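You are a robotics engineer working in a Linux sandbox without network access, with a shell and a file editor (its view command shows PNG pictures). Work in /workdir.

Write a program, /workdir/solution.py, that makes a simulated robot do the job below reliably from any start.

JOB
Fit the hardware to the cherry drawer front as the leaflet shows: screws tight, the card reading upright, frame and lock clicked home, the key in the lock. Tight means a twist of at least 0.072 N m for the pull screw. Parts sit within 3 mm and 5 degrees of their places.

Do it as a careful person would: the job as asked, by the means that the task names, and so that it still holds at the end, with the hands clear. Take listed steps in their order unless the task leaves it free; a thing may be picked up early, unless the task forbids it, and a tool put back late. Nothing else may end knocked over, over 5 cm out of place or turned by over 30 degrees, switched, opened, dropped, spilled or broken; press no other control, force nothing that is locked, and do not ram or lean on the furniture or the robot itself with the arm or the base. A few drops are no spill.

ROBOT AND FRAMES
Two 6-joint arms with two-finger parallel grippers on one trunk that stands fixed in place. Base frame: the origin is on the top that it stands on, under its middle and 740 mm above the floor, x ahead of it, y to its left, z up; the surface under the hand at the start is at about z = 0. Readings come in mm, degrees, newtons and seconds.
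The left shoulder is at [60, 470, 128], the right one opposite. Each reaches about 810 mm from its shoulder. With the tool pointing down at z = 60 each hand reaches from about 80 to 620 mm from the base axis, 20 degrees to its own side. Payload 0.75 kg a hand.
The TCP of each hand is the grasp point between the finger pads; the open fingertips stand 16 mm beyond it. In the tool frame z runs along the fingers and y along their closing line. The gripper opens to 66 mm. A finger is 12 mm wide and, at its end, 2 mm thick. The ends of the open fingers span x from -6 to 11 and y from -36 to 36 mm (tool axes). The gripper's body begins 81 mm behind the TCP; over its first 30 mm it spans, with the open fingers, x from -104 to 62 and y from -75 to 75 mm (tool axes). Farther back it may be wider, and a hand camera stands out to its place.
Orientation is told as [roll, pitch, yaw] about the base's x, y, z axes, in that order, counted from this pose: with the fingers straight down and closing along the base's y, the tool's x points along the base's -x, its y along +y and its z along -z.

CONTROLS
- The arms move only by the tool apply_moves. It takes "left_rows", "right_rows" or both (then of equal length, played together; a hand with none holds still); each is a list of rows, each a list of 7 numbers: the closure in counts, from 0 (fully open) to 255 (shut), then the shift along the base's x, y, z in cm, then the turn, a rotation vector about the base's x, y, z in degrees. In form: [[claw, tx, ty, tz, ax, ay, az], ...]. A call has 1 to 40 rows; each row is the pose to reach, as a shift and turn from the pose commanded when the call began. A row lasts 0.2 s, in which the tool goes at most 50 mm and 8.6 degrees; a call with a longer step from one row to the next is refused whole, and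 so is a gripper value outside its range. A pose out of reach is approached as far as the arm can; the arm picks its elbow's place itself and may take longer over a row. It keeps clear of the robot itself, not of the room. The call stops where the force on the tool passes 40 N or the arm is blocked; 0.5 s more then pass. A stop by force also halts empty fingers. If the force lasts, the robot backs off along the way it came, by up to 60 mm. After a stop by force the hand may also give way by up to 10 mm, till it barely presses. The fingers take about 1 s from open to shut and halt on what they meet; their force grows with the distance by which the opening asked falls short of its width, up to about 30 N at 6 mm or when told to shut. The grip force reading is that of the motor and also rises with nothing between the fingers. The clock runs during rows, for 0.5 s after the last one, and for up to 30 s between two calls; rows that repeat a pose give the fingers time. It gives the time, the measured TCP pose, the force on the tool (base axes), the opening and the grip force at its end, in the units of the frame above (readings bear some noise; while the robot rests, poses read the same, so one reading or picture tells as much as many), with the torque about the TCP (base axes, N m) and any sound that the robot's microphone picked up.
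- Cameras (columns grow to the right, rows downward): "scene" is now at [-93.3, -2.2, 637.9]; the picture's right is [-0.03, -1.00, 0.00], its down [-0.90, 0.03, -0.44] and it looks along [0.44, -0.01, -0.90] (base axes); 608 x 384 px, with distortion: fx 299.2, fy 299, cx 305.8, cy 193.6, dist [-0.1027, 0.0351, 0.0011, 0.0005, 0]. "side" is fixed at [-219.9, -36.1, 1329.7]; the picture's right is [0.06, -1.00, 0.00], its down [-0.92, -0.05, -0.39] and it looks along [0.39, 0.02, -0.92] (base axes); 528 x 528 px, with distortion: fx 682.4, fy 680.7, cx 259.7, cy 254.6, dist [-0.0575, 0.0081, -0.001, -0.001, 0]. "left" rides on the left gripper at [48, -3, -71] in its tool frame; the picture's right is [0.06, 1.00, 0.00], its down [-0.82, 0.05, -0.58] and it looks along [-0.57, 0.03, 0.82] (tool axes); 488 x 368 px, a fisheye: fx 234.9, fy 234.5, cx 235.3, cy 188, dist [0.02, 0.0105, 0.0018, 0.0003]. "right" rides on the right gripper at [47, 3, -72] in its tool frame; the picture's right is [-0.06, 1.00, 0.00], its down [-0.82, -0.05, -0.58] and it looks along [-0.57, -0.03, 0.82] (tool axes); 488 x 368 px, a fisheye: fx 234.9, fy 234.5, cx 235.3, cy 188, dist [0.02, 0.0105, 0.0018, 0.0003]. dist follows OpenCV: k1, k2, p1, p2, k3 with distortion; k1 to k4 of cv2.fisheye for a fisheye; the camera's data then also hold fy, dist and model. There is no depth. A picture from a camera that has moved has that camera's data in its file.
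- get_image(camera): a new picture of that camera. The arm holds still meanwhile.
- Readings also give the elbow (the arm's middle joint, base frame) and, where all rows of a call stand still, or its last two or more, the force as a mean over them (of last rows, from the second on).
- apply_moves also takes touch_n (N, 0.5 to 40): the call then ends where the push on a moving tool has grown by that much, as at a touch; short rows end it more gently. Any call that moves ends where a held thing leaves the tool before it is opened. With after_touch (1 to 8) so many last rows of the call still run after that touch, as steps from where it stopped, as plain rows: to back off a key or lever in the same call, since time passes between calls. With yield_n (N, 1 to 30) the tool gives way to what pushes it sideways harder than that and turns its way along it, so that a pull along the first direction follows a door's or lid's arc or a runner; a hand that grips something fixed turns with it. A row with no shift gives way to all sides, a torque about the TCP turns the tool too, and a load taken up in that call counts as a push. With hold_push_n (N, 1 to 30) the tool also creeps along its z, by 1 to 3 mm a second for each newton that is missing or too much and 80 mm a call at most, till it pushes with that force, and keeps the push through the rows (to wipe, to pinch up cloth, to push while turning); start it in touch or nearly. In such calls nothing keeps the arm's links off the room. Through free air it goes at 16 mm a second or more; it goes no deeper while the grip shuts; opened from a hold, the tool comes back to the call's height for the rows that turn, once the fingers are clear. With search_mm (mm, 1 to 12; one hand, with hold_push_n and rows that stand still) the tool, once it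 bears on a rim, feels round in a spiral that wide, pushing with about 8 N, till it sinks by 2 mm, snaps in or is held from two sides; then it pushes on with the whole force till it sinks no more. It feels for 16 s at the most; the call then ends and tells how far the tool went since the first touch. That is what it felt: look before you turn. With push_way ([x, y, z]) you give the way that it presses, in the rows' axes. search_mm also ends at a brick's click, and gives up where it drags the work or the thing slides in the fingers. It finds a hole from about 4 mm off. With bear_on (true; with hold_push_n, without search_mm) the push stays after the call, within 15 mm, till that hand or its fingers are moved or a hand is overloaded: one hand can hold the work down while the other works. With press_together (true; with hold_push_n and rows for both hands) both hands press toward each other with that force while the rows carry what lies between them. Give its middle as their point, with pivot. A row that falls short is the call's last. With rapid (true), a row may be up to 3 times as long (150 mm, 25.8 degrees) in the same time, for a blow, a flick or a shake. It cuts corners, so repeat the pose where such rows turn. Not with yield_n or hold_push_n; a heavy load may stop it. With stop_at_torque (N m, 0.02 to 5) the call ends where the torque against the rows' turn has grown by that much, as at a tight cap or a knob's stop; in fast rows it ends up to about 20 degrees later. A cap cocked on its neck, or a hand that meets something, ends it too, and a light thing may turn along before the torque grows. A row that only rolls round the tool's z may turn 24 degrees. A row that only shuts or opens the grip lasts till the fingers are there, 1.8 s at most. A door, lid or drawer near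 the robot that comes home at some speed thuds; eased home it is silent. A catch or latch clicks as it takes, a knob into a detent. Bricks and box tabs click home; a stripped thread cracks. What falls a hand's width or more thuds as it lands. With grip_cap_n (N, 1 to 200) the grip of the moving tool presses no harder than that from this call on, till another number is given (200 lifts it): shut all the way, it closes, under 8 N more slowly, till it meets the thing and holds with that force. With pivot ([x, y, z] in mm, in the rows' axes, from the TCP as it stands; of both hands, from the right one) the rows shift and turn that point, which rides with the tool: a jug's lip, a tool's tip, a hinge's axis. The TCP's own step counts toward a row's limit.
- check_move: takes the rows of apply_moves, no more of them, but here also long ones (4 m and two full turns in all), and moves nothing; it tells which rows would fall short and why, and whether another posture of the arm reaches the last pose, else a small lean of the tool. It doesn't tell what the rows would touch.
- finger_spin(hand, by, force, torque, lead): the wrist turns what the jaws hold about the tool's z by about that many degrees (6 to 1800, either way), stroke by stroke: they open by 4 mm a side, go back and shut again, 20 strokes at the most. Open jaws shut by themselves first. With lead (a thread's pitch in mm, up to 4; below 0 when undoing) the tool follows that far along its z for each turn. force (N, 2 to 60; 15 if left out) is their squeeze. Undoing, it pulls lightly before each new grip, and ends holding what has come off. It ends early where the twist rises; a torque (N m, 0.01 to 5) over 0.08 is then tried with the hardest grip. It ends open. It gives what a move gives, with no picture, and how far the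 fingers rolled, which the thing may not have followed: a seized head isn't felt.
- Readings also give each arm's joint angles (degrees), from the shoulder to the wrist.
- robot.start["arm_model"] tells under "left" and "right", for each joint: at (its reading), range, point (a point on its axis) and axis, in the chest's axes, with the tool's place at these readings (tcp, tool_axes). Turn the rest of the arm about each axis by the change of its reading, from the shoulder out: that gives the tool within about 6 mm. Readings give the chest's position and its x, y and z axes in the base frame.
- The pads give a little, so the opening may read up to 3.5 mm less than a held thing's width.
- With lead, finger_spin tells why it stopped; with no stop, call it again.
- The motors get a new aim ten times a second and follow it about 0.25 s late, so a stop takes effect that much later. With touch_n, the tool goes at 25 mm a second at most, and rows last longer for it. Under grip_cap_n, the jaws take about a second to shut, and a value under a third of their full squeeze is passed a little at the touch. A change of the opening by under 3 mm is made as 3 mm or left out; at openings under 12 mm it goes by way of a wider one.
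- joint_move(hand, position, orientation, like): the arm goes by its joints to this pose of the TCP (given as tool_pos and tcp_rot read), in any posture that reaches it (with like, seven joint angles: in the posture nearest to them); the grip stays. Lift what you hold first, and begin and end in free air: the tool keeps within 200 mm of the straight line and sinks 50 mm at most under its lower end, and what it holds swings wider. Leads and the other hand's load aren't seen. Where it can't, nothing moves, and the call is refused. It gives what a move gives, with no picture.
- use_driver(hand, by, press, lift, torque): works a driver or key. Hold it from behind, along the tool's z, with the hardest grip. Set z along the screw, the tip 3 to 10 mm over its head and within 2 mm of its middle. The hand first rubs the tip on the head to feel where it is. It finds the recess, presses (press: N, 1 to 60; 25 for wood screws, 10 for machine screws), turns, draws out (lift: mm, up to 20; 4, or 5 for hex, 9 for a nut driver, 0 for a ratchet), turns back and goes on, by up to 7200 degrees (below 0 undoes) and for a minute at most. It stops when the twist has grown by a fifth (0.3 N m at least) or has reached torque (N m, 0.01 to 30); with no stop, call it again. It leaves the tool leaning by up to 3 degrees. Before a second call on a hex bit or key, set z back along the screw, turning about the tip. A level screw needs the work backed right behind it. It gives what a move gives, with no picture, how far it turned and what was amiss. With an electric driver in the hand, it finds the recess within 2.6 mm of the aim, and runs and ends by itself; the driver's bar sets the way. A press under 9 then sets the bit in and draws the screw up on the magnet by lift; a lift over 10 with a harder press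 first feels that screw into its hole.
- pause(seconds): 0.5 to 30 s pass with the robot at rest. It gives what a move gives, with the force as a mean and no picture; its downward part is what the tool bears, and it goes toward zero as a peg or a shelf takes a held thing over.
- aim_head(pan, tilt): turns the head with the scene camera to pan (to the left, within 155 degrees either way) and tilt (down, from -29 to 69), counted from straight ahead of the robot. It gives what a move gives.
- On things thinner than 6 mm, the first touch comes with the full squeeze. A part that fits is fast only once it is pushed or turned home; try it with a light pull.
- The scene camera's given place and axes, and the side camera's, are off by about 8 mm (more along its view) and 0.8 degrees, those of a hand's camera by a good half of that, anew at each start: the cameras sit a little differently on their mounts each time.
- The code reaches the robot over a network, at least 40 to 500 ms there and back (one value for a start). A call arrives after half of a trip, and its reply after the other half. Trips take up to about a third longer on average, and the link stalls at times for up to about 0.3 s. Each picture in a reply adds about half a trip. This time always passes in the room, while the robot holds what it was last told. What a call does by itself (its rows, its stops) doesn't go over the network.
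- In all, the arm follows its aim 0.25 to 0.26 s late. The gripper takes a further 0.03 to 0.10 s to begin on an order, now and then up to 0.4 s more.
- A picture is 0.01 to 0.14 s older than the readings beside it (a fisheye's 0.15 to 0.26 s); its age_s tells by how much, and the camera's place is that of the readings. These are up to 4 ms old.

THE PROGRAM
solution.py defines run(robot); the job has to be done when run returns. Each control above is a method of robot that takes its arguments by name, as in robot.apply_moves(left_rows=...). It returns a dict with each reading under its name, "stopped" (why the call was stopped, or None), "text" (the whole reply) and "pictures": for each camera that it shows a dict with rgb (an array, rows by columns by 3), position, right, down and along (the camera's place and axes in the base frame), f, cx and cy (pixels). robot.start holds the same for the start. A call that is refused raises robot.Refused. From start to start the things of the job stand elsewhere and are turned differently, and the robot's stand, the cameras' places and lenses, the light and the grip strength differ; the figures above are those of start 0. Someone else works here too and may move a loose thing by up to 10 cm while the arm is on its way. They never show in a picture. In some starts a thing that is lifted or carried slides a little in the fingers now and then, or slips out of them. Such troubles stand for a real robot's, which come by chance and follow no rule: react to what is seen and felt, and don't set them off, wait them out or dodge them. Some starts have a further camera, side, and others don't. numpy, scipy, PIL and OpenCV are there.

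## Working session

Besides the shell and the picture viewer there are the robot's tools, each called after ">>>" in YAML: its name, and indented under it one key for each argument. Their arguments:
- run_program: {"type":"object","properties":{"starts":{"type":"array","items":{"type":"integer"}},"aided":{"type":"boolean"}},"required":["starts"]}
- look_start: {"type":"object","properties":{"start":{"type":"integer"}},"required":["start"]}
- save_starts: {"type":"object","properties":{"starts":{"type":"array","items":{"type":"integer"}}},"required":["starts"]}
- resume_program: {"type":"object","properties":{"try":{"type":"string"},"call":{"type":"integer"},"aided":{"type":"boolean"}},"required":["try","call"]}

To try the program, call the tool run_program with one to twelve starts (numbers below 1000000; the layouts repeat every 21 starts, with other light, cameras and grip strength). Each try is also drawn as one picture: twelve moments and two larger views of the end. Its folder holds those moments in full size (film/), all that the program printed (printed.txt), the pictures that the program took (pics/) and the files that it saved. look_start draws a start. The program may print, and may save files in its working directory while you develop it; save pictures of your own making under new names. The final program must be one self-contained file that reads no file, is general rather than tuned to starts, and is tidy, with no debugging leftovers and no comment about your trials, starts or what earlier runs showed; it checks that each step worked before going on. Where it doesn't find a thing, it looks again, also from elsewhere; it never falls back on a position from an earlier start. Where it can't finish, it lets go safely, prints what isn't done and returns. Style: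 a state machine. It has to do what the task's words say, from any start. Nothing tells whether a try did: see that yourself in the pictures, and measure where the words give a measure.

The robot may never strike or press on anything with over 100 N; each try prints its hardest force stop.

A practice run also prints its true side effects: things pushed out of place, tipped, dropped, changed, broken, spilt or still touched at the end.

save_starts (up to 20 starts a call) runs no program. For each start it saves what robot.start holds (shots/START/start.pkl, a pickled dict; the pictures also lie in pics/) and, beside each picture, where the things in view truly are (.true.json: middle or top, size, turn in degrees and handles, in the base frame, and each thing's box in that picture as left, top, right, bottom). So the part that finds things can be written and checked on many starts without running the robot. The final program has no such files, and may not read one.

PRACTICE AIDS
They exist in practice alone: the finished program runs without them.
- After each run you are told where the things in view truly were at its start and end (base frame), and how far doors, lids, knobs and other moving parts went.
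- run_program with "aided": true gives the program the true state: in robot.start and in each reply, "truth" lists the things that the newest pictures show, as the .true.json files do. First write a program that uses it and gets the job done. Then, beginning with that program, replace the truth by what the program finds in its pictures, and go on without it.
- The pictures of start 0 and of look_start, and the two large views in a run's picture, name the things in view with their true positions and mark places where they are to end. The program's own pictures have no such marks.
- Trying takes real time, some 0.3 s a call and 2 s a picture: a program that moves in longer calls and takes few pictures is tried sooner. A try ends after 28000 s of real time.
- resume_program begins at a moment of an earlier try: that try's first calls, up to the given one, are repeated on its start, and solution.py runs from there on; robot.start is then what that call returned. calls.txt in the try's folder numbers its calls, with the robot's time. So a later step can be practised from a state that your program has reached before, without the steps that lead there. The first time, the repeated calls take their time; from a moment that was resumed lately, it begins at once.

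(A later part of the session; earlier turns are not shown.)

>>> run_program:
  starts: [39,40,41,42,43,44,45,46,47,48,49,50]
  aided: true

```text
start 39: the program ran to its end; ended at 17 s after 10 calls; force stops 0; side effects: none; picture: runs/063_start39/film.png
truly, at the start (base frame, mm): cherry drawer front middle [308.0, -65.0, 10.0], turned -88.0 degrees; pull backplate middle [325.0, 284.0, 26.0], turned -71.0 degrees; drawer pull middle [435.0, 321.0, 31.0], turned -71.0 degrees; label card middle [361.0, -311.0, 31.0], turned -60.0 degrees; lock ring middle [269.0, 265.0, 26.0], turned -71.0 degrees; drawer key middle [289.0, 208.0, 25.0], turned -71.0 degrees; pull screw middle [188.0, -291.0, 32.0], turned -107.0 degrees; pull screw middle [226.0, -303.0, 32.0], turned -107.0 degrees; card frame middle [383.0, 303.0, 16.0], turned -71.0 degrees; drawer lock middle [250.0, 321.0, 16.0], turned -71.0 degrees; hardware board middle [350.0, 292.0, 14.0], turned -71.0 degrees; electric cross screwdriver middle [469.0, -310.0, 159.0], turned -78.0 degrees; way bar (green end pushed in: it drives in; red: o middle [465.0, -311.0, 108.0], slid to 5.0 (shut -5.0, open 5.0); electric cross screwdriver shaft middle [470.0, -310.0, 55.0], turned to -0.0 degrees (shut 0.0, open 360.0); card rest middle [361.0, -311.0, 15.0], turned -60.0 degrees; screw block middle [207.0, -297.0, 15.0], turned -107.0 degrees
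truly, at the end (base frame, mm): cherry drawer front middle [308.0, -65.0, 10.0], turned -88.0 degrees; pull backplate middle [325.0, 284.0, 26.0], turned -71.0 degrees; drawer pull middle [435.0, 321.0, 31.0], turned -71.0 degrees; label card middle [361.0, -311.0, 31.0], turned -60.0 degrees; lock ring middle [269.0, 265.0, 26.0], turned -71.0 degrees; drawer key middle [289.0, 208.0, 25.0], turned -71.0 degrees; pull screw middle [188.0, -291.0, 32.0], turned -107.0 degrees; pull screw middle [226.0, -303.0, 32.0], turned -107.0 degrees; card frame middle [383.0, 303.0, 16.0], turned -71.0 degrees; drawer lock middle [250.0, 321.0, 16.0], turned -71.0 degrees; hardware board middle [350.0, 292.0, 14.0], turned -71.0 degrees; electric cross screwdriver middle [469.0, -310.0, 159.0], turned -78.0 degrees; way bar (green end pushed in: it drives in; red: o middle [465.0, -311.0, 108.0], slid to 5.0 (shut -5.0, open 5.0); electric cross screwdriver shaft middle [470.0, -310.0, 55.0], turned to -0.0 degrees (shut 0.0, open 360.0); card rest middle [361.0, -311.0, 15.0], turned -60.0 degrees; screw block middle [207.0, -297.0, 15.0], turned -107.0 degrees
truly, parts that move: way bar (green end pushed in: it drives in; red: o slides from -5 (shut) to 5 (open) mm: 5 at the start, 5 to 5 on the way, 5 at the end; electric cross screwdriver shaft turns from 0 (shut) to 360 (open) degrees: -0 at the start, -0 to -0 on the way, -0 at the end
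1 Trouble in prepare: the right arm was stopped: stopped in row 23 (right hand): the arm was blocked
2 Trouble in prepare: the right arm was stopped: out of reach
3 Trouble in prepare: the right arm was stopped: out of reach
4 Trouble in prepare: the right arm was stopped: out of reach
5 Trouble in prepare: the right arm was stopped: out of reach
6 Trouble in prepare: the right arm was stopped: out of reach
7 Trouble in prepare: the right arm was stopped: out of reach
8 Trouble in prepare: the right arm was stopped: out of reach
10 Trouble in finish: the right arm was stopped: out of reach
10 Not done: plate, pull, near screw, far screw, tightening, card, frame, ring, lock, key

start 40: the program ran to its end; ended at 810 s after 435 calls; force stops 1, the hardest at 40 N; side effects: hw drivers power is still touched; picture: runs/063_start40/film.png
truly, at the start (base frame, mm): cherry drawer front middle [272.0, -46.0, 10.0], turned -90.0 degrees; pull backplate middle [272.0, 262.0, 26.0], turned -71.0 degrees; drawer pull middle [382.0, 300.0, 31.0], turned -71.0 degrees; label card middle [248.0, -431.0, 31.0], turned -87.0 degrees; lock ring middle [217.0, 243.0, 26.0], turned -71.0 degrees; drawer key middle [237.0, 187.0, 25.0], turned -71.0 degrees; pull screw middle [203.0, -311.0, 32.0], turned -93.0 degrees; pull screw middle [243.0, -314.0, 32.0], turned -93.0 degrees; card frame middle [330.0, 282.0, 16.0], turned -71.0 degrees; drawer lock middle [197.0, 300.0, 16.0], turned -71.0 degrees; hardware board middle [297.0, 271.0, 14.0], turned -71.0 degrees; electric cross screwdriver middle [485.0, -255.0, 159.0], turned -72.0 degrees; way bar (green end pushed in: it drives in; red: o middle [480.0, -256.0, 108.0], slid to 5.0 (shut -5.0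, open 5.0); electric cross screwdriver shaft middle [486.0, -254.0, 55.0], turned to -0.0 degrees (shut 0.0, open 360.0); screw block middle [223.0, -312.0, 15.0], turned -93.0 degrees; tool block middle [499.0, -295.0, 35.0], turned -72.0 degrees
truly, at the end (base frame, mm): cherry drawer front middle [268.0, -16.0, 10.0], turned 1.0 degrees; pull backplate middle [268.0, -50.0, 21.0], turned 1.0 degrees; drawer pull middle [268.0, -50.0, 37.0], turned 1.0 degrees; label card middle [248.0, -431.0, 31.0], turned -87.0 degrees; lock ring middle [217.0, 243.0, 26.0], turned -71.0 degrees; drawer key middle [237.0, 187.0, 25.0], turned -71.0 degrees; pull screw middle [208.0, -51.0, 24.0], turned -31.0 degrees; pull screw middle [328.0, -49.0, 24.0], turned 66.0 degrees; card frame middle [330.0, 282.0, 16.0], turned -71.0 degrees; drawer lock middle [197.0, 300.0, 16.0], turned -71.0 degrees; electric cross screwdriver middle [234.0, -470.0, 268.0], turned -90.0 degrees; way bar (green end pushed in: it drives in; red: o middle [235.0, -469.0, 218.0], slid to 5.0 (shut -5.0, open 5.0); electric cross screwdriver shaft middle [246.0, -467.0, 165.0], turned to -8109.7 degrees (shut 0.0, open 360.0); card rest middle [248.0, -431.0, 15.0], turned -87.0 degrees; screw block middle [218.0, -315.0, 15.0], turned -92.0 degrees; cross screwdriver middle [512.0, -334.0, 101.0], turned -72.0 degrees
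truly, parts that move: way bar (green end pushed in: it drives in; red: o slides from -5 (shut) to 5 (open) mm: 5 at the start, 5 to 5 on the way, 5 at the end; electric cross screwdriver shaft turns from 0 (shut) to 360 (open) degrees: -0 at the start, -8109.7 to -0 on the way, -8109.7 at the end
262 Trouble in drive: the screw did not run in
287 Trouble in drive: the left camera does not show the bit
317 Trouble in drive: the screw did not run in
334 Trouble in aim_bit: the left camera does not show the bit
359 Trouble in drive: the screw did not run in
384 Trouble in drive: the screw did not run in
400 Trouble in aim_bit: the left camera does not show the bit
428 Trouble in drive: the screw did not run in
434 Trouble in give_up: the right arm was stopped: stopped in row 3 (right hand): the force on the tool 
435 Not done: tightening, card, frame, ring, lock, key

start 41: the program ran to its end; ended at 953 s after 559 calls; force stops 1, the hardest at 40 N; side effects: none; picture: runs/063_start41/film.png
truly, at the start (base frame, mm): cherry drawer front middle [238.0, -51.0, 10.0], turned -81.0 degrees; pull backplate middle [313.0, 278.0, 26.0], turned -60.0 degrees; drawer pull middle [413.0, 337.0, 31.0], turned -60.0 degrees; label card middle [317.0, -328.0, 31.0], turned -105.0 degrees; lock ring middle [262.0, 249.0, 26.0], turned -60.0 degrees; drawer key middle [293.0, 197.0, 25.0], turned -60.0 degrees; pull screw middle [150.0, -275.0, 32.0], turned -94.0 degrees; pull screw middle [190.0, -278.0, 32.0], turned -94.0 degrees; card frame middle [366.0, 309.0, 16.0], turned -60.0 degrees; drawer lock middle [232.0, 300.0, 16.0], turned -60.0 degrees; electric cross screwdriver middle [447.0, -241.0, 159.0], turned -60.0 degrees; way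 bar (green end pushed in: it drives in; red: o middle [443.0, -244.0, 108.0], slid to 5.0 (shut -5.0, open 5.0); hardware board middle [336.0, 292.0, 14.0], turned -60.0 degrees; screw block middle [170.0, -276.0, 15.0], turned -94.0 degrees; tool block middle [469.0, -277.0, 35.0], turned -60.0 degrees; cross screwdriver middle [490.0, -313.0, 101.0], turned -60.0 degrees
truly, at the end (base frame, mm): cherry drawer front middle [249.0, 10.0, 10.0], turned 10.0 degrees; pull backplate middle [255.0, -24.0, 20.0], turned 10.0 degrees; drawer pull middle [255.0, -24.0, 36.0], turned 10.0 degrees; label card middle [244.0, 41.0, 18.0], turned 10.0 degrees; lock ring middle [357.0, 61.0, 20.0], turned 8.0 degrees; drawer key middle [293.0, 198.0, 25.0], turned -60.0 degrees; pull screw middle [196.0, -34.0, 19.0], turned -20.0 degrees; card frame middle [243.0, 41.0, 19.0], turned 10.0 degrees; drawer lock middle [357.0, 61.0, 16.0], turned 10.0 degrees; card rest middle [317.0, -328.0, 15.0], turned -105.0 degrees; electric cross screwdriver middle [446.0, -239.0, 159.0], turned -59.0 degrees; cross screwdriver middle [491.0, -312.0, 101.0], turned -60.0 degrees; screw block middle [168.0, -278.0, 15.0], turned -94.0 degrees; hardware board middle [335.0, 292.0, 14.0], turned -60.0 degrees; way bar (green end pushed in: it drives in; red: o middle [442.0, -242.0, 108.0], slid to 5.0 (shut -5.0, open 5.0); electric cross screwdriver shaft middle [448.0, -240.0, 55.0], turned to -4872.8 degrees (shut 0.0, open 360.0)
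truly, parts that move: way bar (green end pushed in: it drives in; red: o slides from -5 (shut) to 5 (open) mm: 5 at the start, 5 to 5 on the way, 5 at the end; electric cross screwdriver shaft turns from 0 (shut) to 360 (open) degrees: -0 at the start, -4872.8 to -0 on the way, -4872.8 at the end
506 Trouble in check: the lock lies beside its place
518 Trouble in take: the lock is not where it lay
522 Trouble in take: row 3 steps farther than a row can; nothing moved
528 Trouble in take: the lock is not where it lay
538 Trouble in take: the lock is out of reach
542 Trouble in take: the lock is out of reach
552 Trouble in take: the lock is not where it lay
555 Trouble in seek: the left arm was stopped: stopped in row 3 (left hand): the force on the tool passe
558 Not done: lock, key

start 42: the program ran to its end; ended at 1005 s after 591 calls; force stops 0; side effects: none; picture: runs/063_start42/film.png
truly, at the start (base frame, mm): cherry drawer front middle [232.0, -15.0, 10.0], turned -83.0 degrees; pull backplate middle [387.0, 289.0, 26.0], turned -88.0 degrees; drawer pull middle [503.0, 293.0, 31.0], turned -88.0 degrees; label card middle [183.0, -358.0, 31.0], turned -52.0 degrees; lock ring middle [328.0, 288.0, 26.0], turned -88.0 degrees; drawer key middle [331.0, 228.0, 25.0], turned -88.0 degrees; pull screw middle [234.0, -257.0, 32.0], turned -78.0 degrees; pull screw middle [273.0, -249.0, 32.0], turned -78.0 degrees; card frame middle [448.0, 291.0, 16.0], turned -88.0 degrees; drawer lock middle [326.0, 348.0, 16.0], turned -88.0 degrees; electric cross screwdriver middle [382.0, -285.0, 159.0], turned -99.0 degrees; way bar (green end pushed in: it drives in; red: o middle [377.0, -284.0, 108.0], slid to 5.0 (shut -5.0, open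 5.0); hardware board middle [413.0, 290.0, 14.0], turned -88.0 degrees; screw block middle [253.0, -253.0, 15.0], turned -78.0 degrees; electric cross screwdriver shaft middle [383.0, -285.0, 55.0], turned to -0.0 degrees (shut 0.0, open 360.0); tool block middle [376.0, -327.0, 35.0], turned -99.0 degrees
truly, at the end (base frame, mm): cherry drawer front middle [254.0, -1.0, 10.0], turned -5.0 degrees; pull backplate middle [251.0, -35.0, 20.0], turned -5.0 degrees; drawer pull middle [251.0, -35.0, 36.0], turned -5.0 degrees; label card middle [257.0, 31.0, 18.0], turned -5.0 degrees; lock ring middle [371.0, 21.0, 20.0], turned -7.0 degrees; drawer key middle [371.0, 21.0, 31.0], turned -4.0 degrees; pull screw middle [191.0, -30.0, 19.0], turned -28.0 degrees; pull screw middle [311.0, -40.0, 19.0], turned 171.0 degrees; card frame middle [257.0, 31.0, 19.0], turned -5.0 degrees; drawer lock middle [371.0, 21.0, 16.0], turned -4.0 degrees; cross screwdriver middle [370.0, -367.0, 101.0], turned -99.0 degrees; electric cross screwdriver middle [381.0, -283.0, 159.0], turned -100.0 degrees; way bar (green end pushed in: it drives in; red: o middle [377.0, -283.0, 108.0], slid to 5.0 (shut -5.0, open 5.0); card rest middle [183.0, -358.0, 15.0], turned -53.0 degrees; tool block middle [376.0, -327.0, 35.0], turned -99.0 degrees; electric cross screwdriver shaft middle [383.0, -284.0, 55.0], turned to -4872.7 degrees (shut 0.0, open 360.0)
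truly, parts that move: way bar (green end pushed in: it drives in; red: o slides from -5 (shut) to 5 (open) mm: 5 at the start, 5 to 5 on the way, 5 at the end; electric cross screwdriver shaft turns from 0 (shut) to 360 (open) degrees: -0 at the start, -4872.9 to 0.5 on the way, -4872.7 at the end
591 All the hardware is fitted.

start 43: the program ran to its end; ended at 858 s after 537 calls; force stops 0; side effects: none; picture: runs/063_start43/film.png
truly, at the start (base frame, mm): cherry drawer front middle [230.0, -6.0, 10.0], turned -100.0 degrees; pull backplate middle [402.0, 297.0, 26.0], turned -87.0 degrees; drawer pull middle [518.0, 303.0, 31.0], turned -87.0 degrees; label card middle [285.0, -395.0, 31.0], turned -99.0 degrees; lock ring middle [343.0, 295.0, 26.0], turned -87.0 degrees; drawer key middle [347.0, 235.0, 25.0], turned -87.0 degrees; pull screw middle [193.0, -251.0, 32.0], turned -101.0 degrees; pull screw middle [232.0, -259.0, 32.0], turned -101.0 degrees; card frame middle [463.0, 300.0, 16.0], turned -87.0 degrees; drawer lock middle [341.0, 355.0, 16.0], turned -87.0 degrees; hardware board middle [428.0, 298.0, 14.0], turned -87.0 degrees; electric cross screwdriver middle [377.0, -309.0, 159.0], turned -89.0 degrees; way bar (green end pushed in: it drives in; red: o middle [372.0, -309.0, 108.0], slid to 5.0 (shut -5.0, open 5.0); screw block middle [213.0, -255.0, 15.0], turned -101.0 degrees; electric cross screwdriver shaft middle [378.0, -309.0, 55.0], turned to -0.0 degrees (shut 0.0, open 360.0); drawer front leaflet middle [681.0, 56.0, 133.0], turned -88.0 degrees
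truly, at the end (base frame, mm): cherry drawer front middle [255.0, -1.0, 10.0], turned -5.0 degrees; pull backplate middle [252.0, -35.0, 20.0], turned -5.0 degrees; drawer pull middle [252.0, -36.0, 36.0], turned -5.0 degrees; label card middle [257.0, 30.0, 18.0], turned -4.0 degrees; lock ring middle [372.0, 21.0, 20.0], turned -4.0 degrees; drawer key middle [346.0, 235.0, 25.0], turned -87.0 degrees; pull screw middle [192.0, -31.0, 19.0], turned -45.0 degrees; pull screw middle [312.0, -40.0, 19.0], turned 154.0 degrees; card frame middle [257.0, 30.0, 19.0], turned -5.0 degrees; drawer lock middle [373.0, 20.0, 26.0], turned -7.0 degrees; cross screwdriver middle [380.0, -392.0, 101.0], turned -89.0 degrees; electric cross screwdriver middle [376.0, -309.0, 159.0], turned -89.0 degrees; way bar (green end pushed in: it drives in; red: o middle [372.0, -309.0, 108.0], slid to 5.0 (shut -5.0, open 5.0); card rest middle [285.0, -395.0, 15.0], turned -99.0 degrees; tool block middle [379.0, -351.0, 35.0], turned -89.0 degrees; electric cross screwdriver shaft middle [378.0, -309.0, 55.0], turned to -4889.3 degrees (shut 0.0, open 360.0)
truly, parts that move: way bar (green end pushed in: it drives in; red: o slides from -5 (shut) to 5 (open) mm: 5 at the start, 5 to 5 on the way, 5 at the end; electric cross screwdriver shaft turns from 0 (shut) to 360 (open) degrees: -0 at the start, -4889.5 to -0 on the way, -4889.3 at the end
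480 Trouble in check: the lock lies beside its place
490 Trouble in take: the lock is not where it lay
497 Trouble in take: the lock is not where it lay
504 Trouble in take: the lock is not where it lay
511 Trouble in take: the lock is not where it lay
523 Trouble in take: the lock is not where it lay
527 Trouble in take: row 3 steps farther than a row can; nothing moved
533 Trouble in take: row 3 steps farther than a row can; nothing moved
535 Not done: lock, key

start 44: the program ran to its end; ended at 1015 s after 593 calls; force stops 0; side effects: none; picture: runs/063_start44/film.png
truly, at the start (base frame, mm): cherry drawer front middle [312.0, -54.0, 10.0], turned -99.0 degrees; pull backplate middle [349.0, 267.0, 26.0], turned -97.0 degrees; drawer pull middle [464.0, 254.0, 31.0], turned -97.0 degrees; label card middle [138.0, -329.0, 31.0], turned -53.0 degrees; lock ring middle [290.0, 273.0, 26.0], turned -97.0 degrees; drawer key middle [284.0, 214.0, 25.0], turned -97.0 degrees; pull screw middle [331.0, -298.0, 32.0], turned -106.0 degrees; pull screw middle [370.0, -310.0, 32.0], turned -106.0 degrees; card frame middle [409.0, 260.0, 16.0], turned -97.0 degrees; drawer lock middle [297.0, 333.0, 16.0], turned -97.0 degrees; electric cross screwdriver middle [520.0, -276.0, 159.0], turned -116.0 degrees; hardware board middle [374.0, 264.0, 14.0], turned -97.0 degrees; way bar (green end pushed in: it drives in; red: o middle [516.0, -274.0, 108.0], slid to 5.0 (shut -5.0, open 5.0); screw block middle [350.0, -304.0, 15.0], turned -106.0 degrees; electric cross screwdriver shaft middle [521.0, -276.0, 55.0], turned to -0.0 degrees (shut 0.0, open 360.0); cross screwdriver middle [485.0, -351.0, 101.0], turned -116.0 degrees
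truly, at the end (base frame, mm): cherry drawer front middle [282.0, -16.0, 10.0], turned 2.0 degrees; pull backplate middle [283.0, -50.0, 20.0], turned 2.0 degrees; drawer pull middle [284.0, -50.0, 36.0], turned 2.0 degrees; label card middle [280.0, 16.0, 18.0], turned 2.0 degrees; lock ring middle [395.0, 22.0, 20.0], turned 15.0 degrees; drawer key middle [395.0, 22.0, 31.0], turned 2.0 degrees; pull screw middle [223.0, -52.0, 19.0], turned -39.0 degrees; pull screw middle [343.0, -47.0, 19.0], turned 132.0 degrees; card frame middle [280.0, 16.0, 19.0], turned 3.0 degrees; drawer lock middle [395.0, 21.0, 16.0], turned 3.0 degrees; cross screwdriver middle [485.0, -351.0, 101.0], turned -116.0 degrees; card rest middle [138.0, -329.0, 15.0], turned -53.0 degrees; screw block middle [350.0, -306.0, 15.0], turned -103.0 degrees; electric cross screwdriver middle [521.0, -274.0, 159.0], turned -102.0 degrees; hardware board middle [375.0, 264.0, 14.0], turned -96.0 degrees; way bar (green end pushed in: it drives in; red: o middle [517.0, -274.0, 108.0], slid to 5.0 (shut -5.0, open 5.0)
truly, parts that move: way bar (green end pushed in: it drives in; red: o slides from -5 (shut) to 5 (open) mm: 5 at the start, 5 to 5 on the way, 5 at the end; electric cross screwdriver shaft turns from 0 (shut) to 360 (open) degrees: -0 at the start, -4958.6 to -0 on the way, -4958.6 at the end
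593 All the hardware is fitted.

start 45: the program ran to its end; ended at 1046 s after 560 calls; force stops 0; side effects: none; picture: runs/063_start45/film.png
truly, at the start (base frame, mm): cherry drawer front middle [288.0, -52.0, 10.0], turned -87.0 degrees; pull backplate middle [198.0, 244.0, 26.0], turned -82.0 degrees; drawer pull middle [313.0, 261.0, 31.0], turned -82.0 degrees; label card middle [312.0, -425.0, 31.0], turned -101.0 degrees; lock ring middle [140.0, 235.0, 26.0], turned -82.0 degrees; drawer key middle [150.0, 176.0, 25.0], turned -82.0 degrees; pull screw middle [343.0, -302.0, 32.0], turned -79.0 degrees; pull screw middle [382.0, -295.0, 32.0], turned -79.0 degrees; card frame middle [259.0, 253.0, 16.0], turned -82.0 degrees; drawer lock middle [131.0, 295.0, 16.0], turned -82.0 degrees; electric cross screwdriver middle [467.0, -298.0, 159.0], turned -80.0 degrees; way bar (green end pushed in: it drives in; red: o middle [463.0, -299.0, 108.0], slid to 5.0 (shut -5.0, open 5.0); hardware board middle [224.0, 248.0, 14.0], turned -82.0 degrees; screw block middle [363.0, -298.0, 15.0], turned -79.0 degrees; electric cross screwdriver shaft middle [468.0, -298.0, 55.0], turned to -0.0 degrees (shut 0.0, open 360.0); tool block middle [476.0, -340.0, 35.0], turned -80.0 degrees
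truly, at the end (base frame, mm): cherry drawer front middle [268.0, -17.0, 10.0], turned 7.0 degrees; pull backplate middle [272.0, -50.0, 20.0], turned 7.0 degrees; drawer pull middle [272.0, -50.0, 36.0], turned 7.0 degrees; label card middle [263.0, 15.0, 18.0], turned 7.0 degrees; lock ring middle [378.0, 29.0, 20.0], turned 6.0 degrees; drawer key middle [378.0, 29.0, 31.0], turned 7.0 degrees; pull screw middle [212.0, -58.0, 19.0], turned -24.0 degrees; pull screw middle [331.0, -43.0, 19.0], turned -114.0 degrees; card frame middle [264.0, 15.0, 19.0], turned 7.0 degrees; drawer lock middle [378.0, 29.0, 16.0], turned 7.0 degrees; card rest middle [312.0, -425.0, 15.0], turned -101.0 degrees; cross screwdriver middle [483.0, -380.0, 101.0], turned -80.0 degrees; electric cross screwdriver middle [466.0, -297.0, 159.0], turned -80.0 degrees; way bar (green end pushed in: it drives in; red: o middle [462.0, -298.0, 108.0], slid to 5.0 (shut -5.0, open 5.0); screw block middle [361.0, -300.0, 15.0], turned -80.0 degrees; hardware board middle [224.0, 248.0, 14.0], turned -82.0 degrees
truly, parts that move: way bar (green end pushed in: it drives in; red: o slides from -5 (shut) to 5 (open) mm: 5 at the start, 5 to 5 on the way, 5 at the end; electric cross screwdriver shaft turns from 0 (shut) to 360 (open) degrees: -0 at the start, -4895.6 to -0 on the way, -4895.6 at the end
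560 All the hardware is fitted.

start 46: the program ran to its end; ended at 904 s after 596 calls; force stops 0; side effects: none; picture: runs/063_start46/film.png
truly, at the start (base frame, mm): cherry drawer front middle [262.0, -42.0, 10.0], turned -92.0 degrees; pull backplate middle [297.0, 278.0, 26.0], turned -58.0 degrees; drawer pull middle [396.0, 339.0, 31.0], turned -58.0 degrees; label card middle [188.0, -380.0, 31.0], turned -74.0 degrees; lock ring middle [247.0, 247.0, 26.0], turned -58.0 degrees; drawer key middle [279.0, 197.0, 25.0], turned -58.0 degrees; pull screw middle [245.0, -263.0, 32.0], turned -99.0 degrees; pull screw middle [284.0, -270.0, 32.0], turned -99.0 degrees; card frame middle [349.0, 310.0, 16.0], turned -58.0 degrees; drawer lock middle [215.0, 298.0, 16.0], turned -58.0 degrees; hardware board middle [319.0, 292.0, 14.0], turned -58.0 degrees; electric cross screwdriver middle [497.0, -235.0, 159.0], turned -123.0 degrees; way bar (green end pushed in: it drives in; red: o middle [493.0, -233.0, 108.0], slid to 5.0 (shut -5.0, open 5.0); screw block middle [264.0, -266.0, 15.0], turned -99.0 degrees; electric cross screwdriver shaft middle [497.0, -235.0, 55.0], turned to -0.0 degrees (shut 0.0, open 360.0); cross screwdriver middle [452.0, -305.0, 101.0], turned -123.0 degrees
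truly, at the end (base frame, mm): cherry drawer front middle [274.0, -9.0, 10.0], turned 0.0 degrees; pull backplate middle [274.0, -43.0, 20.0], turned 0.0 degrees; drawer pull middle [274.0, -43.0, 36.0], turned 0.0 degrees; label card middle [275.0, 24.0, 18.0], turned 0.0 degrees; lock ring middle [389.0, 24.0, 20.0], turned -1.0 degrees; drawer key middle [390.0, 24.0, 31.0], turned 0.0 degrees; pull screw middle [214.0, -43.0, 19.0], turned -10.0 degrees; pull screw middle [334.0, -42.0, 19.0], turned 178.0 degrees; card frame middle [274.0, 23.0, 19.0], turned 0.0 degrees; drawer lock middle [389.0, 24.0, 16.0], turned 1.0 degrees; card rest middle [188.0, -380.0, 15.0], turned -74.0 degrees; cross screwdriver middle [453.0, -304.0, 101.0], turned -123.0 degrees; hardware board middle [319.0, 292.0, 14.0], turned -58.0 degrees; screw block middle [266.0, -270.0, 15.0], turned -98.0 degrees; electric cross screwdriver middle [497.0, -232.0, 159.0], turned -122.0 degrees; way bar (green end pushed in: it drives in; red: o middle [493.0, -231.0, 108.0], slid to 5.0 (shut -5.0, open 5.0)
truly, parts that move: way bar (green end pushed in: it drives in; red: o slides from -5 (shut) to 5 (open) mm: 5 at the start, 5 to 5 on the way, 5 at the end; electric cross screwdriver shaft turns from 0 (shut) to 360 (open) degrees: -0 at the start, -4871.3 to 0.2 on the way, -4871.1 at the end
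596 All the hardware is fitted.

start 47: the program ran to its end; ended at 439 s after 265 calls; force stops 10, the hardest at 40 N; side effects: none; picture: runs/063_start47/film.png
truly, at the start (base frame, mm): cherry drawer front middle [316.0, -47.0, 10.0], turned -112.0 degrees; pull backplate middle [312.0, 271.0, 26.0], turned -92.0 degrees; drawer pull middle [428.0, 266.0, 31.0], turned -92.0 degrees; label card middle [176.0, -336.0, 31.0], turned -55.0 degrees; lock ring middle [253.0, 273.0, 26.0], turned -92.0 degrees; drawer key middle [252.0, 213.0, 25.0], turned -92.0 degrees; pull screw middle [263.0, -298.0, 32.0], turned -96.0 degrees; pull screw middle [303.0, -302.0, 32.0], turned -96.0 degrees; card frame middle [373.0, 268.0, 16.0], turned -92.0 degrees; drawer lock middle [256.0, 333.0, 16.0], turned -92.0 degrees; electric cross screwdriver middle [444.0, -309.0, 159.0], turned -94.0 degrees; way bar (green end pushed in: it drives in; red: o middle [440.0, -308.0, 108.0], slid to 5.0 (shut -5.0, open 5.0); hardware board middle [338.0, 270.0, 14.0], turned -92.0 degrees; electric cross screwdriver shaft middle [445.0, -309.0, 55.0], turned to -0.0 degrees (shut 0.0, open 360.0); screw block middle [283.0, -300.0, 15.0], turned -96.0 degrees; drawer front leaflet middle [685.0, -48.0, 133.0], turned -84.0 degrees
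truly, at the end (base frame, mm): cherry drawer front middle [259.0, -24.0, 10.0], turned 16.0 degrees; pull backplate middle [268.0, -56.0, 21.0], turned 16.0 degrees; drawer pull middle [268.0, -56.0, 37.0], turned 16.0 degrees; label card middle [176.0, -336.0, 31.0], turned -55.0 degrees; lock ring middle [253.0, 273.0, 26.0], turned -92.0 degrees; drawer key middle [252.0, 213.0, 25.0], turned -92.0 degrees; pull screw middle [211.0, -73.0, 24.0], turned -141.0 degrees; pull screw middle [330.0, -37.0, 32.0], turned -6.0 degrees; card frame middle [373.0, 268.0, 16.0], turned -92.0 degrees; drawer lock middle [256.0, 333.0, 16.0], turned -92.0 degrees; screw block middle [342.0, -93.0, 29.0], turned 15.0 degrees; electric cross screwdriver shaft middle [445.0, -309.0, 55.0], turned to -73.9 degrees (shut 0.0, open 360.0); drawer front leaflet middle [686.0, -48.0, 133.0], turned -84.0 degrees; way bar (green end pushed in: it drives in; red: o middle [439.0, -310.0, 108.0], slid to 5.0 (shut -5.0, open 5.0); electric cross screwdriver middle [443.0, -309.0, 159.0], turned -76.0 degrees; tool block middle [442.0, -351.0, 35.0], turned -94.0 degrees
truly, parts that move: way bar (green end pushed in: it drives in; red: o slides from -5 (shut) to 5 (open) mm: 5 at the start, 5 to 5 on the way, 5 at the end; electric cross screwdriver shaft turns from 0 (shut) to 360 (open) degrees: -0 at the start, -74 to -0 on the way, -73.9 at the end
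221 Trouble in check: the far screw lies beside its place
229 Trouble in take: the far screw is not where it lay
243 Trouble in take: the far screw is not where it lay
250 Trouble in take: the right arm was stopped: stopped in row 5 (right hand): the force on the tool pas
253 Trouble in seek: the right arm was stopped: stopped in row 2 (right hand): the force on the tool pas
256 Trouble in seek: the right arm was stopped: stopped in row 2 (right hand): the force on the tool pas
259 Trouble in seek: the right arm was stopped: stopped in row 9 (right hand): the force on the tool pas
262 Trouble in seek: the right arm was stopped: stopped in row 3 (right hand): the force on the tool pas
264 Trouble in finish: row 9 steps farther than a row can; nothing moved
264 Not done: far screw, tightening, card, frame, ring, lock, key

start 48: the program ran to its end; ended at 988 s after 617 calls; force stops 1, the hardest at 40 N; side effects: none; picture: runs/063_start48/film.png
truly, at the start (base frame, mm): cherry drawer front middle [234.0, -79.0, 10.0], turned -91.0 degrees; pull backplate middle [330.0, 260.0, 26.0], turned -79.0 degrees; drawer pull middle [444.0, 282.0, 31.0], turned -79.0 degrees; label card middle [273.0, -427.0, 31.0], turned -120.0 degrees; lock ring middle [272.0, 250.0, 26.0], turned -79.0 degrees; drawer key middle [284.0, 191.0, 25.0], turned -79.0 degrees; pull screw middle [209.0, -302.0, 32.0], turned -92.0 degrees; pull screw middle [249.0, -304.0, 32.0], turned -92.0 degrees; card frame middle [390.0, 272.0, 16.0], turned -79.0 degrees; drawer lock middle [261.0, 309.0, 16.0], turned -79.0 degrees; electric cross screwdriver middle [415.0, -219.0, 159.0], turned -61.0 degrees; way bar (green end pushed in: it drives in; red: o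 middle [411.0, -222.0, 108.0], slid to 5.0 (shut -5.0, open 5.0); electric cross screwdriver shaft middle [415.0, -219.0, 55.0], turned to -0.0 degrees (shut 0.0, open 360.0); cross screwdriver middle [456.0, -291.0, 101.0], turned -61.0 degrees; tool block middle [436.0, -255.0, 35.0], turned -61.0 degrees; hardware board middle [355.0, 265.0, 14.0], turned -79.0 degrees
truly, at the end (base frame, mm): cherry drawer front middle [250.0, -16.0, 10.0], turned 5.0 degrees; pull backplate middle [253.0, -50.0, 20.0], turned 5.0 degrees; drawer pull middle [254.0, -50.0, 36.0], turned 5.0 degrees; label card middle [248.0, 17.0, 18.0], turned 5.0 degrees; lock ring middle [361.0, 27.0, 20.0], turned 4.0 degrees; drawer key middle [362.0, 27.0, 31.0], turned 5.0 degrees; pull screw middle [193.0, -55.0, 19.0], turned -17.0 degrees; pull screw middle [313.0, -44.0, 19.0], turned 174.0 degrees; card frame middle [247.0, 16.0, 19.0], turned 5.0 degrees; drawer lock middle [362.0, 26.0, 16.0], turned 7.0 degrees; card rest middle [273.0, -427.0, 15.0], turned -120.0 degrees; screw block middle [227.0, -305.0, 15.0], turned -93.0 degrees; cross screwdriver middle [458.0, -291.0, 101.0], turned -64.0 degrees; electric cross screwdriver middle [420.0, -219.0, 159.0], turned -61.0 degrees; way bar (green end pushed in: it drives in; red: o middle [416.0, -220.0, 108.0], slid to 5.0 (shut -5.0, open 5.0); hardware board middle [354.0, 267.0, 14.0], turned -81.0 degrees
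truly, parts that move: way bar (green end pushed in: it drives in; red: o slides from -5 (shut) to 5 (open) mm: 5 at the start, 5 to 5 on the way, 5 at the end; electric cross screwdriver shaft turns from 0 (shut) to 360 (open) degrees: -0 at the start, -4880.7 to 0.6 on the way, -4880.7 at the end
25 Trouble in turn_front: the front did not slide
617 All the hardware is fitted.

start 49: the program ran to its end; ended at 1064 s after 699 calls; force stops 0; side effects: none; picture: runs/063_start49/film.png
truly, at the start (base frame, mm): cherry drawer front middle [266.0, -68.0, 10.0], turned -78.0 degrees; pull backplate middle [361.0, 287.0, 26.0], turned -116.0 degrees; drawer pull middle [465.0, 236.0, 31.0], turned -116.0 degrees; label card middle [212.0, -414.0, 31.0], turned -97.0 degrees; lock ring middle [308.0, 314.0, 26.0], turned -116.0 degrees; drawer key middle [282.0, 259.0, 25.0], turned -116.0 degrees; pull screw middle [199.0, -301.0, 32.0], turned -102.0 degrees; pull screw middle [239.0, -309.0, 32.0], turned -102.0 degrees; card frame middle [416.0, 260.0, 16.0], turned -116.0 degrees; drawer lock middle [335.0, 367.0, 16.0], turned -116.0 degrees; electric cross screwdriver middle [401.0, -335.0, 159.0], turned -84.0 degrees; way bar (green end pushed in: it drives in; red: o middle [396.0, -336.0, 108.0], slid to 5.0 (shut -5.0, open 5.0); hardware board middle [384.0, 276.0, 14.0], turned -116.0 degrees; electric cross screwdriver shaft middle [401.0, -335.0, 55.0], turned to -0.0 degrees (shut 0.0, open 360.0); screw block middle [219.0, -305.0, 15.0], turned -102.0 degrees; cross screwdriver middle [410.0, -418.0, 101.0], turned -84.0 degrees
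truly, at the end (base frame, mm): cherry drawer front middle [263.0, -17.0, 10.0], turned 14.0 degrees; pull backplate middle [271.0, -49.0, 20.0], turned 14.0 degrees; drawer pull middle [271.0, -50.0, 36.0], turned 14.0 degrees; label card middle [255.0, 15.0, 18.0], turned 14.0 degrees; lock ring middle [367.0, 42.0, 20.0], turned 13.0 degrees; drawer key middle [366.0, 43.0, 31.0], turned 14.0 degrees; pull screw middle [213.0, -64.0, 19.0], turned 31.0 degrees; pull screw middle [329.0, -35.0, 19.0], turned 151.0 degrees; card frame middle [255.0, 14.0, 19.0], turned 14.0 degrees; drawer lock middle [367.0, 42.0, 16.0], turned 14.0 degrees; electric cross screwdriver middle [400.0, -337.0, 159.0], turned -85.0 degrees; cross screwdriver middle [410.0, -418.0, 101.0], turned -84.0 degrees; way bar (green end pushed in: it drives in; red: o middle [396.0, -336.0, 108.0], slid to 5.0 (shut -5.0, open 5.0); card rest middle [212.0, -414.0, 15.0], turned -97.0 degrees; tool block middle [406.0, -377.0, 35.0], turned -84.0 degrees; screw block middle [219.0, -305.0, 15.0], turned -101.0 degrees
truly, parts that move: way bar (green end pushed in: it drives in; red: o slides from -5 (shut) to 5 (open) mm: 5 at the start, 5 to 5 on the way, 5 at the end; electric cross screwdriver shaft turns from 0 (shut) to 360 (open) degrees: -0 at the start, -4819.6 to -0 on the way, -4819.5 at the end
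699 All the hardware is fitted.

start 50: the program ran to its end; ended at 1234 s after 660 calls; force stops 0; side effects: none; picture: runs/063_start50/film.png
truly, at the start (base frame, mm): cherry drawer front middle [236.0, -57.0, 10.0], turned -114.0 degrees; pull backplate middle [249.0, 285.0, 26.0], turned -62.0 degrees; drawer pull middle [351.0, 339.0, 31.0], turned -62.0 degrees; label card middle [263.0, -351.0, 31.0], turned -91.0 degrees; lock ring middle [197.0, 257.0, 26.0], turned -62.0 degrees; drawer key middle [226.0, 204.0, 25.0], turned -62.0 degrees; pull screw middle [141.0, -298.0, 32.0], turned -93.0 degrees; pull screw middle [181.0, -300.0, 32.0], turned -93.0 degrees; card frame middle [303.0, 313.0, 16.0], turned -62.0 degrees; drawer lock middle [169.0, 310.0, 16.0], turned -62.0 degrees; electric cross screwdriver middle [447.0, -277.0, 159.0], turned -84.0 degrees; way bar (green end pushed in: it drives in; red: o middle [442.0, -277.0, 108.0], slid to 5.0 (shut -5.0, open 5.0); hardware board middle [272.0, 297.0, 14.0], turned -62.0 degrees; electric cross screwdriver shaft middle [448.0, -277.0, 55.0], turned to -0.0 degrees (shut 0.0, open 360.0); screw block middle [161.0, -299.0, 15.0], turned -93.0 degrees; tool block middle [453.0, -319.0, 35.0], turned -84.0 degrees
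truly, at the end (base frame, mm): cherry drawer front middle [273.0, -12.0, 10.0], turned 1.0 degrees; pull backplate middle [273.0, -46.0, 20.0], turned 1.0 degrees; drawer pull middle [274.0, -46.0, 36.0], turned 1.0 degrees; label card middle [272.0, 21.0, 18.0], turned 1.0 degrees; lock ring middle [387.0, 23.0, 20.0], turned -1.0 degrees; drawer key middle [224.0, 205.0, 25.0], turned -62.0 degrees; pull screw middle [214.0, -47.0, 19.0], turned -91.0 degrees; pull screw middle [334.0, -44.0, 19.0], turned -177.0 degrees; card frame middle [272.0, 20.0, 19.0], turned 1.0 degrees; drawer lock middle [387.0, 23.0, 16.0], turned 1.0 degrees; cross screwdriver middle [457.0, -360.0, 101.0], turned -84.0 degrees; card rest middle [263.0, -351.0, 15.0], turned -91.0 degrees; electric cross screwdriver middle [448.0, -279.0, 159.0], turned -84.0 degrees; hardware board middle [270.0, 297.0, 14.0], turned -62.0 degrees; screw block middle [160.0, -301.0, 15.0], turned -92.0 degrees; way bar (green end pushed in: it drives in; red: o middle [443.0, -278.0, 109.0], slid to 5.0 (shut -5.0, open 5.0)
truly, parts that move: way bar (green end pushed in: it drives in; red: o slides from -5 (shut) to 5 (open) mm: 5 at the start, 5 to 5 on the way, 5 at the end; electric cross screwdriver shaft turns from 0 (shut) to 360 (open) degrees: -0 at the start, -4867.5 to -0 on the way, -4867.3 at the end
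39 Trouble in take: the left arm was stopped: stopped in row 7 (left hand): the held thing left the too
595 Trouble in check: the lock lies beside its place
604 Trouble in take: the left arm was stopped: out of reach
619 Trouble in take: the left arm was stopped: out of reach
629 Trouble in take: the lock is not where it lay
641 Trouble in take: row 6 steps farther than a row can; nothing moved
644 Trouble in take: row 5 steps farther than a row can; nothing moved
649 Trouble in take: the left arm was stopped: out of reach
655 Trouble in take: the lock is not where it lay
658 Not done: lock, key
```

```bash
cd /workdir && cat src/40_models.py src/45_parts.py
```

```text
# ---------------------------------------------------------------- shapes (mm)

TIP = 16            # the fingertips stand this far beyond the TCP
TOP = 19            # face of the drawer front; its frame has x toward the lock and y toward its top edge
FOOT = TOP + 7      # top of the fitted pull's feet
PULL_ROW, CARD_ROW, LOCK_X, SCREW_X = -34, 32, 115, 60


def finger_edges(width):
    parts = []
    for s in (-1, 1):
        y = s * (width / 2 - .06)
        near, far, outer = np.array([4.83, y, TIP]), np.array([-4.83, y, TIP]), np.array([4.83, y + s * 1.92, TIP])
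        for a, b, count in ((near, far, 8), (far, far + 40 * np.array([-.369, s * .103, -1]), 20),
                            (outer + 25 * np.array([.199, s * .431, -1]), outer, 14)):
            parts.append(line(*(a, b)[::s], count, DARK))
    return np.vstack(parts)


def finger_bodies(width):
    """Corners of convex bodies that hold the fingers, in tool axes."""
    slices = ((TIP, -5, 5, 0, 2), (-14, -16, 11, 3, 15), (-45, -28, 20, 5, 38), (-75, -34, 26, 5, 55))
    rings = [[box((x0, x1), (s * (width / 2 + y0), s * (width / 2 + y1)), (z,)) for z, x0, x1, y0, y1 in slices]
             for s in (-1, 1)]
    return [np.vstack(r[i:i + 2]) for r in rings for i in range(3)]


def hand_boxes(width):
    """Opposite corners of boxes that hold the gripper's body and its fingers at this opening, in tool axes."""
    return np.array([[(-104, -75, -230), (66, 75, -50)],
                     [(-24, -width / 2 - 34, -50), (17, width / 2 + 34, -14)],
                     [(-13, -width / 2 - 13, -14), (9, width / 2 + 13, TIP)]])


def front_edges(fitted=()):
    """The drawer front's outline, those of its holes and recesses that are still open, and of what is fitted."""
    parts = [rectangle(0, 0, TOP, 340.3, 144.2, (56, 20), WARM)]
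    if 'plate' not in fitted:
        parts += [rectangle(0, PULL_ROW, TOP, 151.9, 30.2, (16, 6), DARK, INSIDE)]
        parts += [circle(s * SCREW_X, PULL_ROW, TOP - 1.4, 5.2, 14, DARK) for s in (-1, 1)]
    if 'pull' in fitted:
        parts += [rectangle(0, PULL_ROW, TOP + 3, 149.5, 27.6, (30, 8), ANY, INSIDE)]
    if 'card' not in fitted:
        parts += [rectangle(0, CARD_ROW, TOP - .4, 78.1, 40, (12, 8), DARK, INSIDE)]
    if 'frame' not in fitted:
        parts += [circle(s * 47, CARD_ROW, TOP, 2.5, 10, DARK) for s in (-1, 1)]
    if 'ring' not in fitted:
        parts += [circle(LOCK_X, CARD_ROW, TOP, 15.9, 20, DARK, INSIDE)]
        parts += [circle(LOCK_X, CARD_ROW, TOP - 1.4, 9.6, 7, DARK, BOTH, (a - 50, a + 50)) for a in (0, 180)]
        parts += [line((LOCK_X + s * 4, CARD_ROW + s * 8.1, TOP - 1.4), (LOCK_X - s * 4, CARD_ROW + s * 8.1, TOP - 1.4),
                       4, DARK) for s in (-1, 1)]
    else:
        parts += [circle(LOCK_X, CARD_ROW, TOP + 2.6, 15.05, 30, BRASS, INSIDE)]
    return np.vstack(parts)


def grasp(x, z, yaw=0, lean=0):
    """A hand pose with the fingertips at (x, 0, z), leaning toward its camera's side."""
    return planar(x, 0, yaw, z) @ pose(rotation((0, -lean, 0)) @ DOWN) @ shift(z=-TIP)


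def sides(profile, colour):
    """The outline of a round upright thing as seen from -x; the profile lists (r0, z0, r1, z1, points)."""
    return np.vstack([line(*((0, s * r0, z0), (0, s * r1, z1))[::-s], count, colour)
                      for r0, z0, r1, z1, count in profile for s in (-1, 1)])


def strip(x0, x1, half, z, colour, side=BOTH):
    """The two long edges of a level strip."""
    return np.vstack([line(*((x0, s * half, z), (x1, s * half, z))[::-s], 10, colour, side) for s in (-1, 1)])


def drum(*rings):
    """Corners of a round body with these (radius, height) rings."""
    return np.vstack([circle(0, 0, z, r, 12, ANY, span=(-15, 345))[:, :3] for r, z in rings])


@dataclass
class Part:
    """A piece of hardware. Its frame lies in the middle of the face that it rests on when fitted."""
    stand: str                  # what it is kept on
    rest: np.ndarray            # its pose there
    home: np.ndarray            # its pose on the front
    entry: float                # how far it goes into its hole or recess
    width: float                # between the fingers
    grasps: list                # hand poses, each with what it costs
    body: np.ndarray            # corners of its hull
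    edges: np.ndarray           # what shows of it from above
    turn: float = .4            # how far it may be turned as it enters
    shank: np.ndarray = None    # what shows of it in the hand, if that differs
    hole: np.ndarray = None     # the opening in another part that it goes into, in its own frame
    swivel: tuple = (.7, .7, 2)     # how far it may turn in the fingers
    period: int = 180           # the least turn that leaves it the same

    def __post_init__(self):
        self.shank = self.edges if self.shank is None else self.shank
        self.flat = self.entry < 3      # whether it just lies in a shallow recess


def screw(side):
    return Part('screws', shift(0, 20 * side, 21), planar(SCREW_X * side, PULL_ROW, 90 + 90 * side, FOOT - 13), 13, 8.8,
                [(grasp(0, 11 + lean / 12, 0, lean), lean / 2) for lean in (10, 20, 30)],
                drum((2.5, 0), (4.4, 18), (4.4, 22)),
                np.vstack([circle(0, 0, 21.2, 4.4, 14, ANY, BOTH, (-100, 100)),
                           circle(0, 0, 18, 4.4, 10, ANY, BOTH, (110, 250)), circle(0, 0, 22, 2.7, 14, ANY)]), 180,
                np.vstack([sides([(2.5, 1, 2.5, 10, 10)], STEEL), circle(0, 0, .3, 2.25, 10, BLUE, BOTH, (115, 245)),
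                           circle(0, 0, 22, 2.65, 16, DARK)]),
                circle(0, 0, 13, 3.2, 28, DARK), (4, 4, .01), 15)


LOCK_FACE = np.vstack([circle(0, 0, 0, 10.67, 28, ANY), rectangle(0, 0, 0, 7.45, 2.4, (6, 3), DARK)])
PARTS = {
    'plate': Part('board', shift(0, -26, 24), shift(0, PULL_ROW, TOP - .4), .4, 28, [(grasp(-16, -5), 0)],
                  box((-75, 75), (-14, 14), (0, 3)),
                  np.vstack([rectangle(0, 0, 3, 149.7, 27.8, (30, 8), ANY, INSIDE)]
                            + [circle(s * SCREW_X, 0, 3, 5.5, 14, ANY) for s in (-1, 1)])),
    'pull': Part('board', shift(0, 90, 16), shift(0, PULL_ROW, FOOT - 4), 6, 11, [(grasp(-8, 17), 0)],
                 box((-70, 70), (-9, 9), (-6, 36)),
                 np.vstack([circle(-SCREW_X, 0, 4, 3.4, 14, DARK), line((-69.8, 8.5, 4), (-69.8, -8.5, 4), 8, BRASS),
                            line((41.6, -2.5, 30), (41.6, 2.5, 30), 6, BRASS), strip(-69, -46, 8.85, 4, BRASS, INSIDE),
                            strip(-32, -18, 5.35, 30.5, BRASS), strip(12, 34, 5.35, 30.5, BRASS)]),
                 swivel=(.7, 1, 2)),
    'near screw': screw(-1),
    'far screw': screw(1),
    'card': Part('card', shift(z=30), shift(0, CARD_ROW, TOP - 2.5), 2.5, 38,
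                 [(grasp(x, abs(lean) / 12 - 6, yaw, lean), max(-lean, 1.5 * lean) / 2 + abs(x) / 4)
                  for x in spaced(30, 10) for yaw in (0, 180) for lean in spaced(30, 10)],
                 box((-38, 38), (-19, 19), (0, 2)),
                 np.vstack([line((-38, -19, 2), (38, -19, 2), 20, BRIGHT, INSIDE),
                            line((38, 8.4, 2), (-38, 8.4, 2), 20, PALE),
                            line((38, -19, 2), (38, 8, 2), 10, BRIGHT, INSIDE),
                            line((-38, 8, 2), (-38, -19, 2), 10, BRIGHT, INSIDE)]), .3, period=360),
    'frame': Part('board', shift(0, 35, 16), shift(0, CARD_ROW, TOP), 7, 48, [(grasp(0, .8), 0)],
                  box((-52, 52), (-24, 24), (-7, 6)),
                  np.vstack([rectangle(0, 0, 5.4, 102.7, 47.4, (22, 12), ANY, INSIDE),
                             rectangle(0, 0, 5.4, 72, 32.4, (14, 8), ANY, OUTSIDE)])),
    'ring': Part('board', shift(0, -85, 24), shift(LOCK_X, CARD_ROW, TOP - 1.4), 1.4, 30, [(grasp(0, -4.5), 0)],
                 drum((15, 0), (15, 4)),
                 np.vstack([circle(0, 0, 4, 14.95, 36, BRASS, INSIDE), circle(0, 0, 0, 14.95, 36, BRASS, OUTSIDE),
                            circle(0, 0, 4, 9.9, 24, NOT_BRASS, OUTSIDE)]),
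                 180, period=15),
    'lock': Part('board', shift(-60, -85, 22), shift(LOCK_X, CARD_ROW, TOP + 2.6), 18, 24, [(grasp(0, -4), 0)],
                 drum((10, -18), (12.5, 0), (12.5, 6)),
                 moved(shift(z=6), LOCK_FACE), 1.5),
    'key': Part('board', shift(60, -85, 3), shift(LOCK_X, CARD_ROW, TOP + 8.6 - 18), 18, 6, [(grasp(0, 25, 0, 20), 0)],
                np.vstack([box((-3.5, 3.5), (-1, 1), (0,)), box((-11, 11), (-3, 3), (30, 44))]),
                np.vstack([rectangle(0, 0, 43.2, 17.8, 5.9, (10, 5), DARK, INSIDE),
                           rectangle(0, 0, 24, 17.8, 5.9, (10, 5), DARK, OUTSIDE)]), 1.5,
                np.vstack([moved(shift(-3.5), sides([(1, 3, 1, 14, 8)], BRASS)),
                           line((-3.5, .5, 1.5), (-3.5, -.5, 1.5), 5, BRASS)]), moved(shift(z=18), LOCK_FACE)),
}
STEPS = ['plate', 'pull', 'near screw', 'far screw', 'tightening', 'card', 'frame', 'ring', 'lock', 'key']
CARD_GRIP = 6       # newtons; a harder grip buckles it
SNAP_SPAN = {'frame': 38, 'lock': 9}        # opening of the fingers that press these parts home


def quartered(*parts):
    return np.vstack([moved(planar(0, 0, yaw), part) for yaw in (0, 90, 180, 270) for part in parts])


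# The electric screwdriver's frame lies in the tip of its bit.
DRIVER_REST, DRIVER_GRASP = shift(z=6), pose(rotation((0, 0, 90)) @ DOWN, (0, 0, 164))
DRIVER_WIDTH, DRIVER_WEIGHT = 42, 3.4
DRIVER_CROSS = quartered(line((1.25, -1.25, 220), (5.25, -1.25, 220), 3, PALE),
                         line((5.25, -1.25, 220), (5.25, 1.25, 220), 2, PALE),
                         line((5.25, 1.25, 220), (1.25, 1.25, 220), 3, PALE))
DRIVER_CAP = np.vstack([DRIVER_CROSS, quartered(line((20.75, -16, 216.6), (20.75, 16, 216.6), 10, RED, INSIDE))])
DRIVER_FACE = np.vstack([line(*((s * 20, -19.6, z), (s * 20, -19.6, z + 55))[::s], 14, RED)
                         for s in (-1, 1) for z in (101, 156)]
                        + [line((x, -18.4, 98), (x + 7, -18.4, 98), 5, RED) for x in (-12, 5)])
DRIVER_BIT = sides([(1.2, 1.5, 3.1, 8, 6), (3.25, 10, 3.25, 45, 20), (3.25, 45, 3.25, 84, 10),
                    (7.5, 87.5, 14.5, 94.5, 8)], ANY)
DRIVER_BODIES = box((-21, 21), (-21, 21), (86, 220)), box((-5, 5), (-32, 0), (96, 108))
SEATED, DRIVEN = FOOT + 6.3, FOOT + 1.2     # heights of the bit in a standing screw and in a tight one

# Balls (x, y, z, radius) that hold the two screwdrivers and the upper edges of their stand, in its frame.
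UPRIGHTS = np.array([(0, 0, z, 26) for z in range(100, 225, 20)] + [(84, 0, z, 16) for z in range(110, 195, 20)]
                    + [(x, y, 62, 10) for x in np.linspace(-45, 129, 12) for y in (-27, 0, 27)])


def block_edges(x, w, h, z, counts):
    """A wooden block's outline: its top's far edges and its foot's near ones."""
    return np.vstack([rectangle(x, 0, z, w, h, counts, WARM, INSIDE), rectangle(x, 0, 0, w, h, counts, WARM, OUTSIDE)])


STANDS = {'board': rectangle(0, 0, 16, 190, 240, (26, 32), (.4, 0, -.6, 0), INSIDE),
          'screws': block_edges(0, 50, 80, 30, (14, 18)),
          'card': block_edges(0, 80, 60, 22, (14, 12)),
          'driver': block_edges(42, 190, 70, 70, (30, 12))}


def stand_edges(stand, gone=()):
    """A stand's outline and those of the parts that are still on it. The key leans in its hole, so it is left out."""
    found = [moved(part.rest, part.edges) for name, part in PARTS.items()
             if part.stand == stand and name not in (*gone, 'key')]
    if stand == 'board' and 'plate' in gone:
        found.append(moved(PARTS['plate'].rest, rectangle(0, 0, 0, 100.4, 16.3, (20, 4), BRIGHT)))
    return np.vstack([STANDS[stand]] + found)
```

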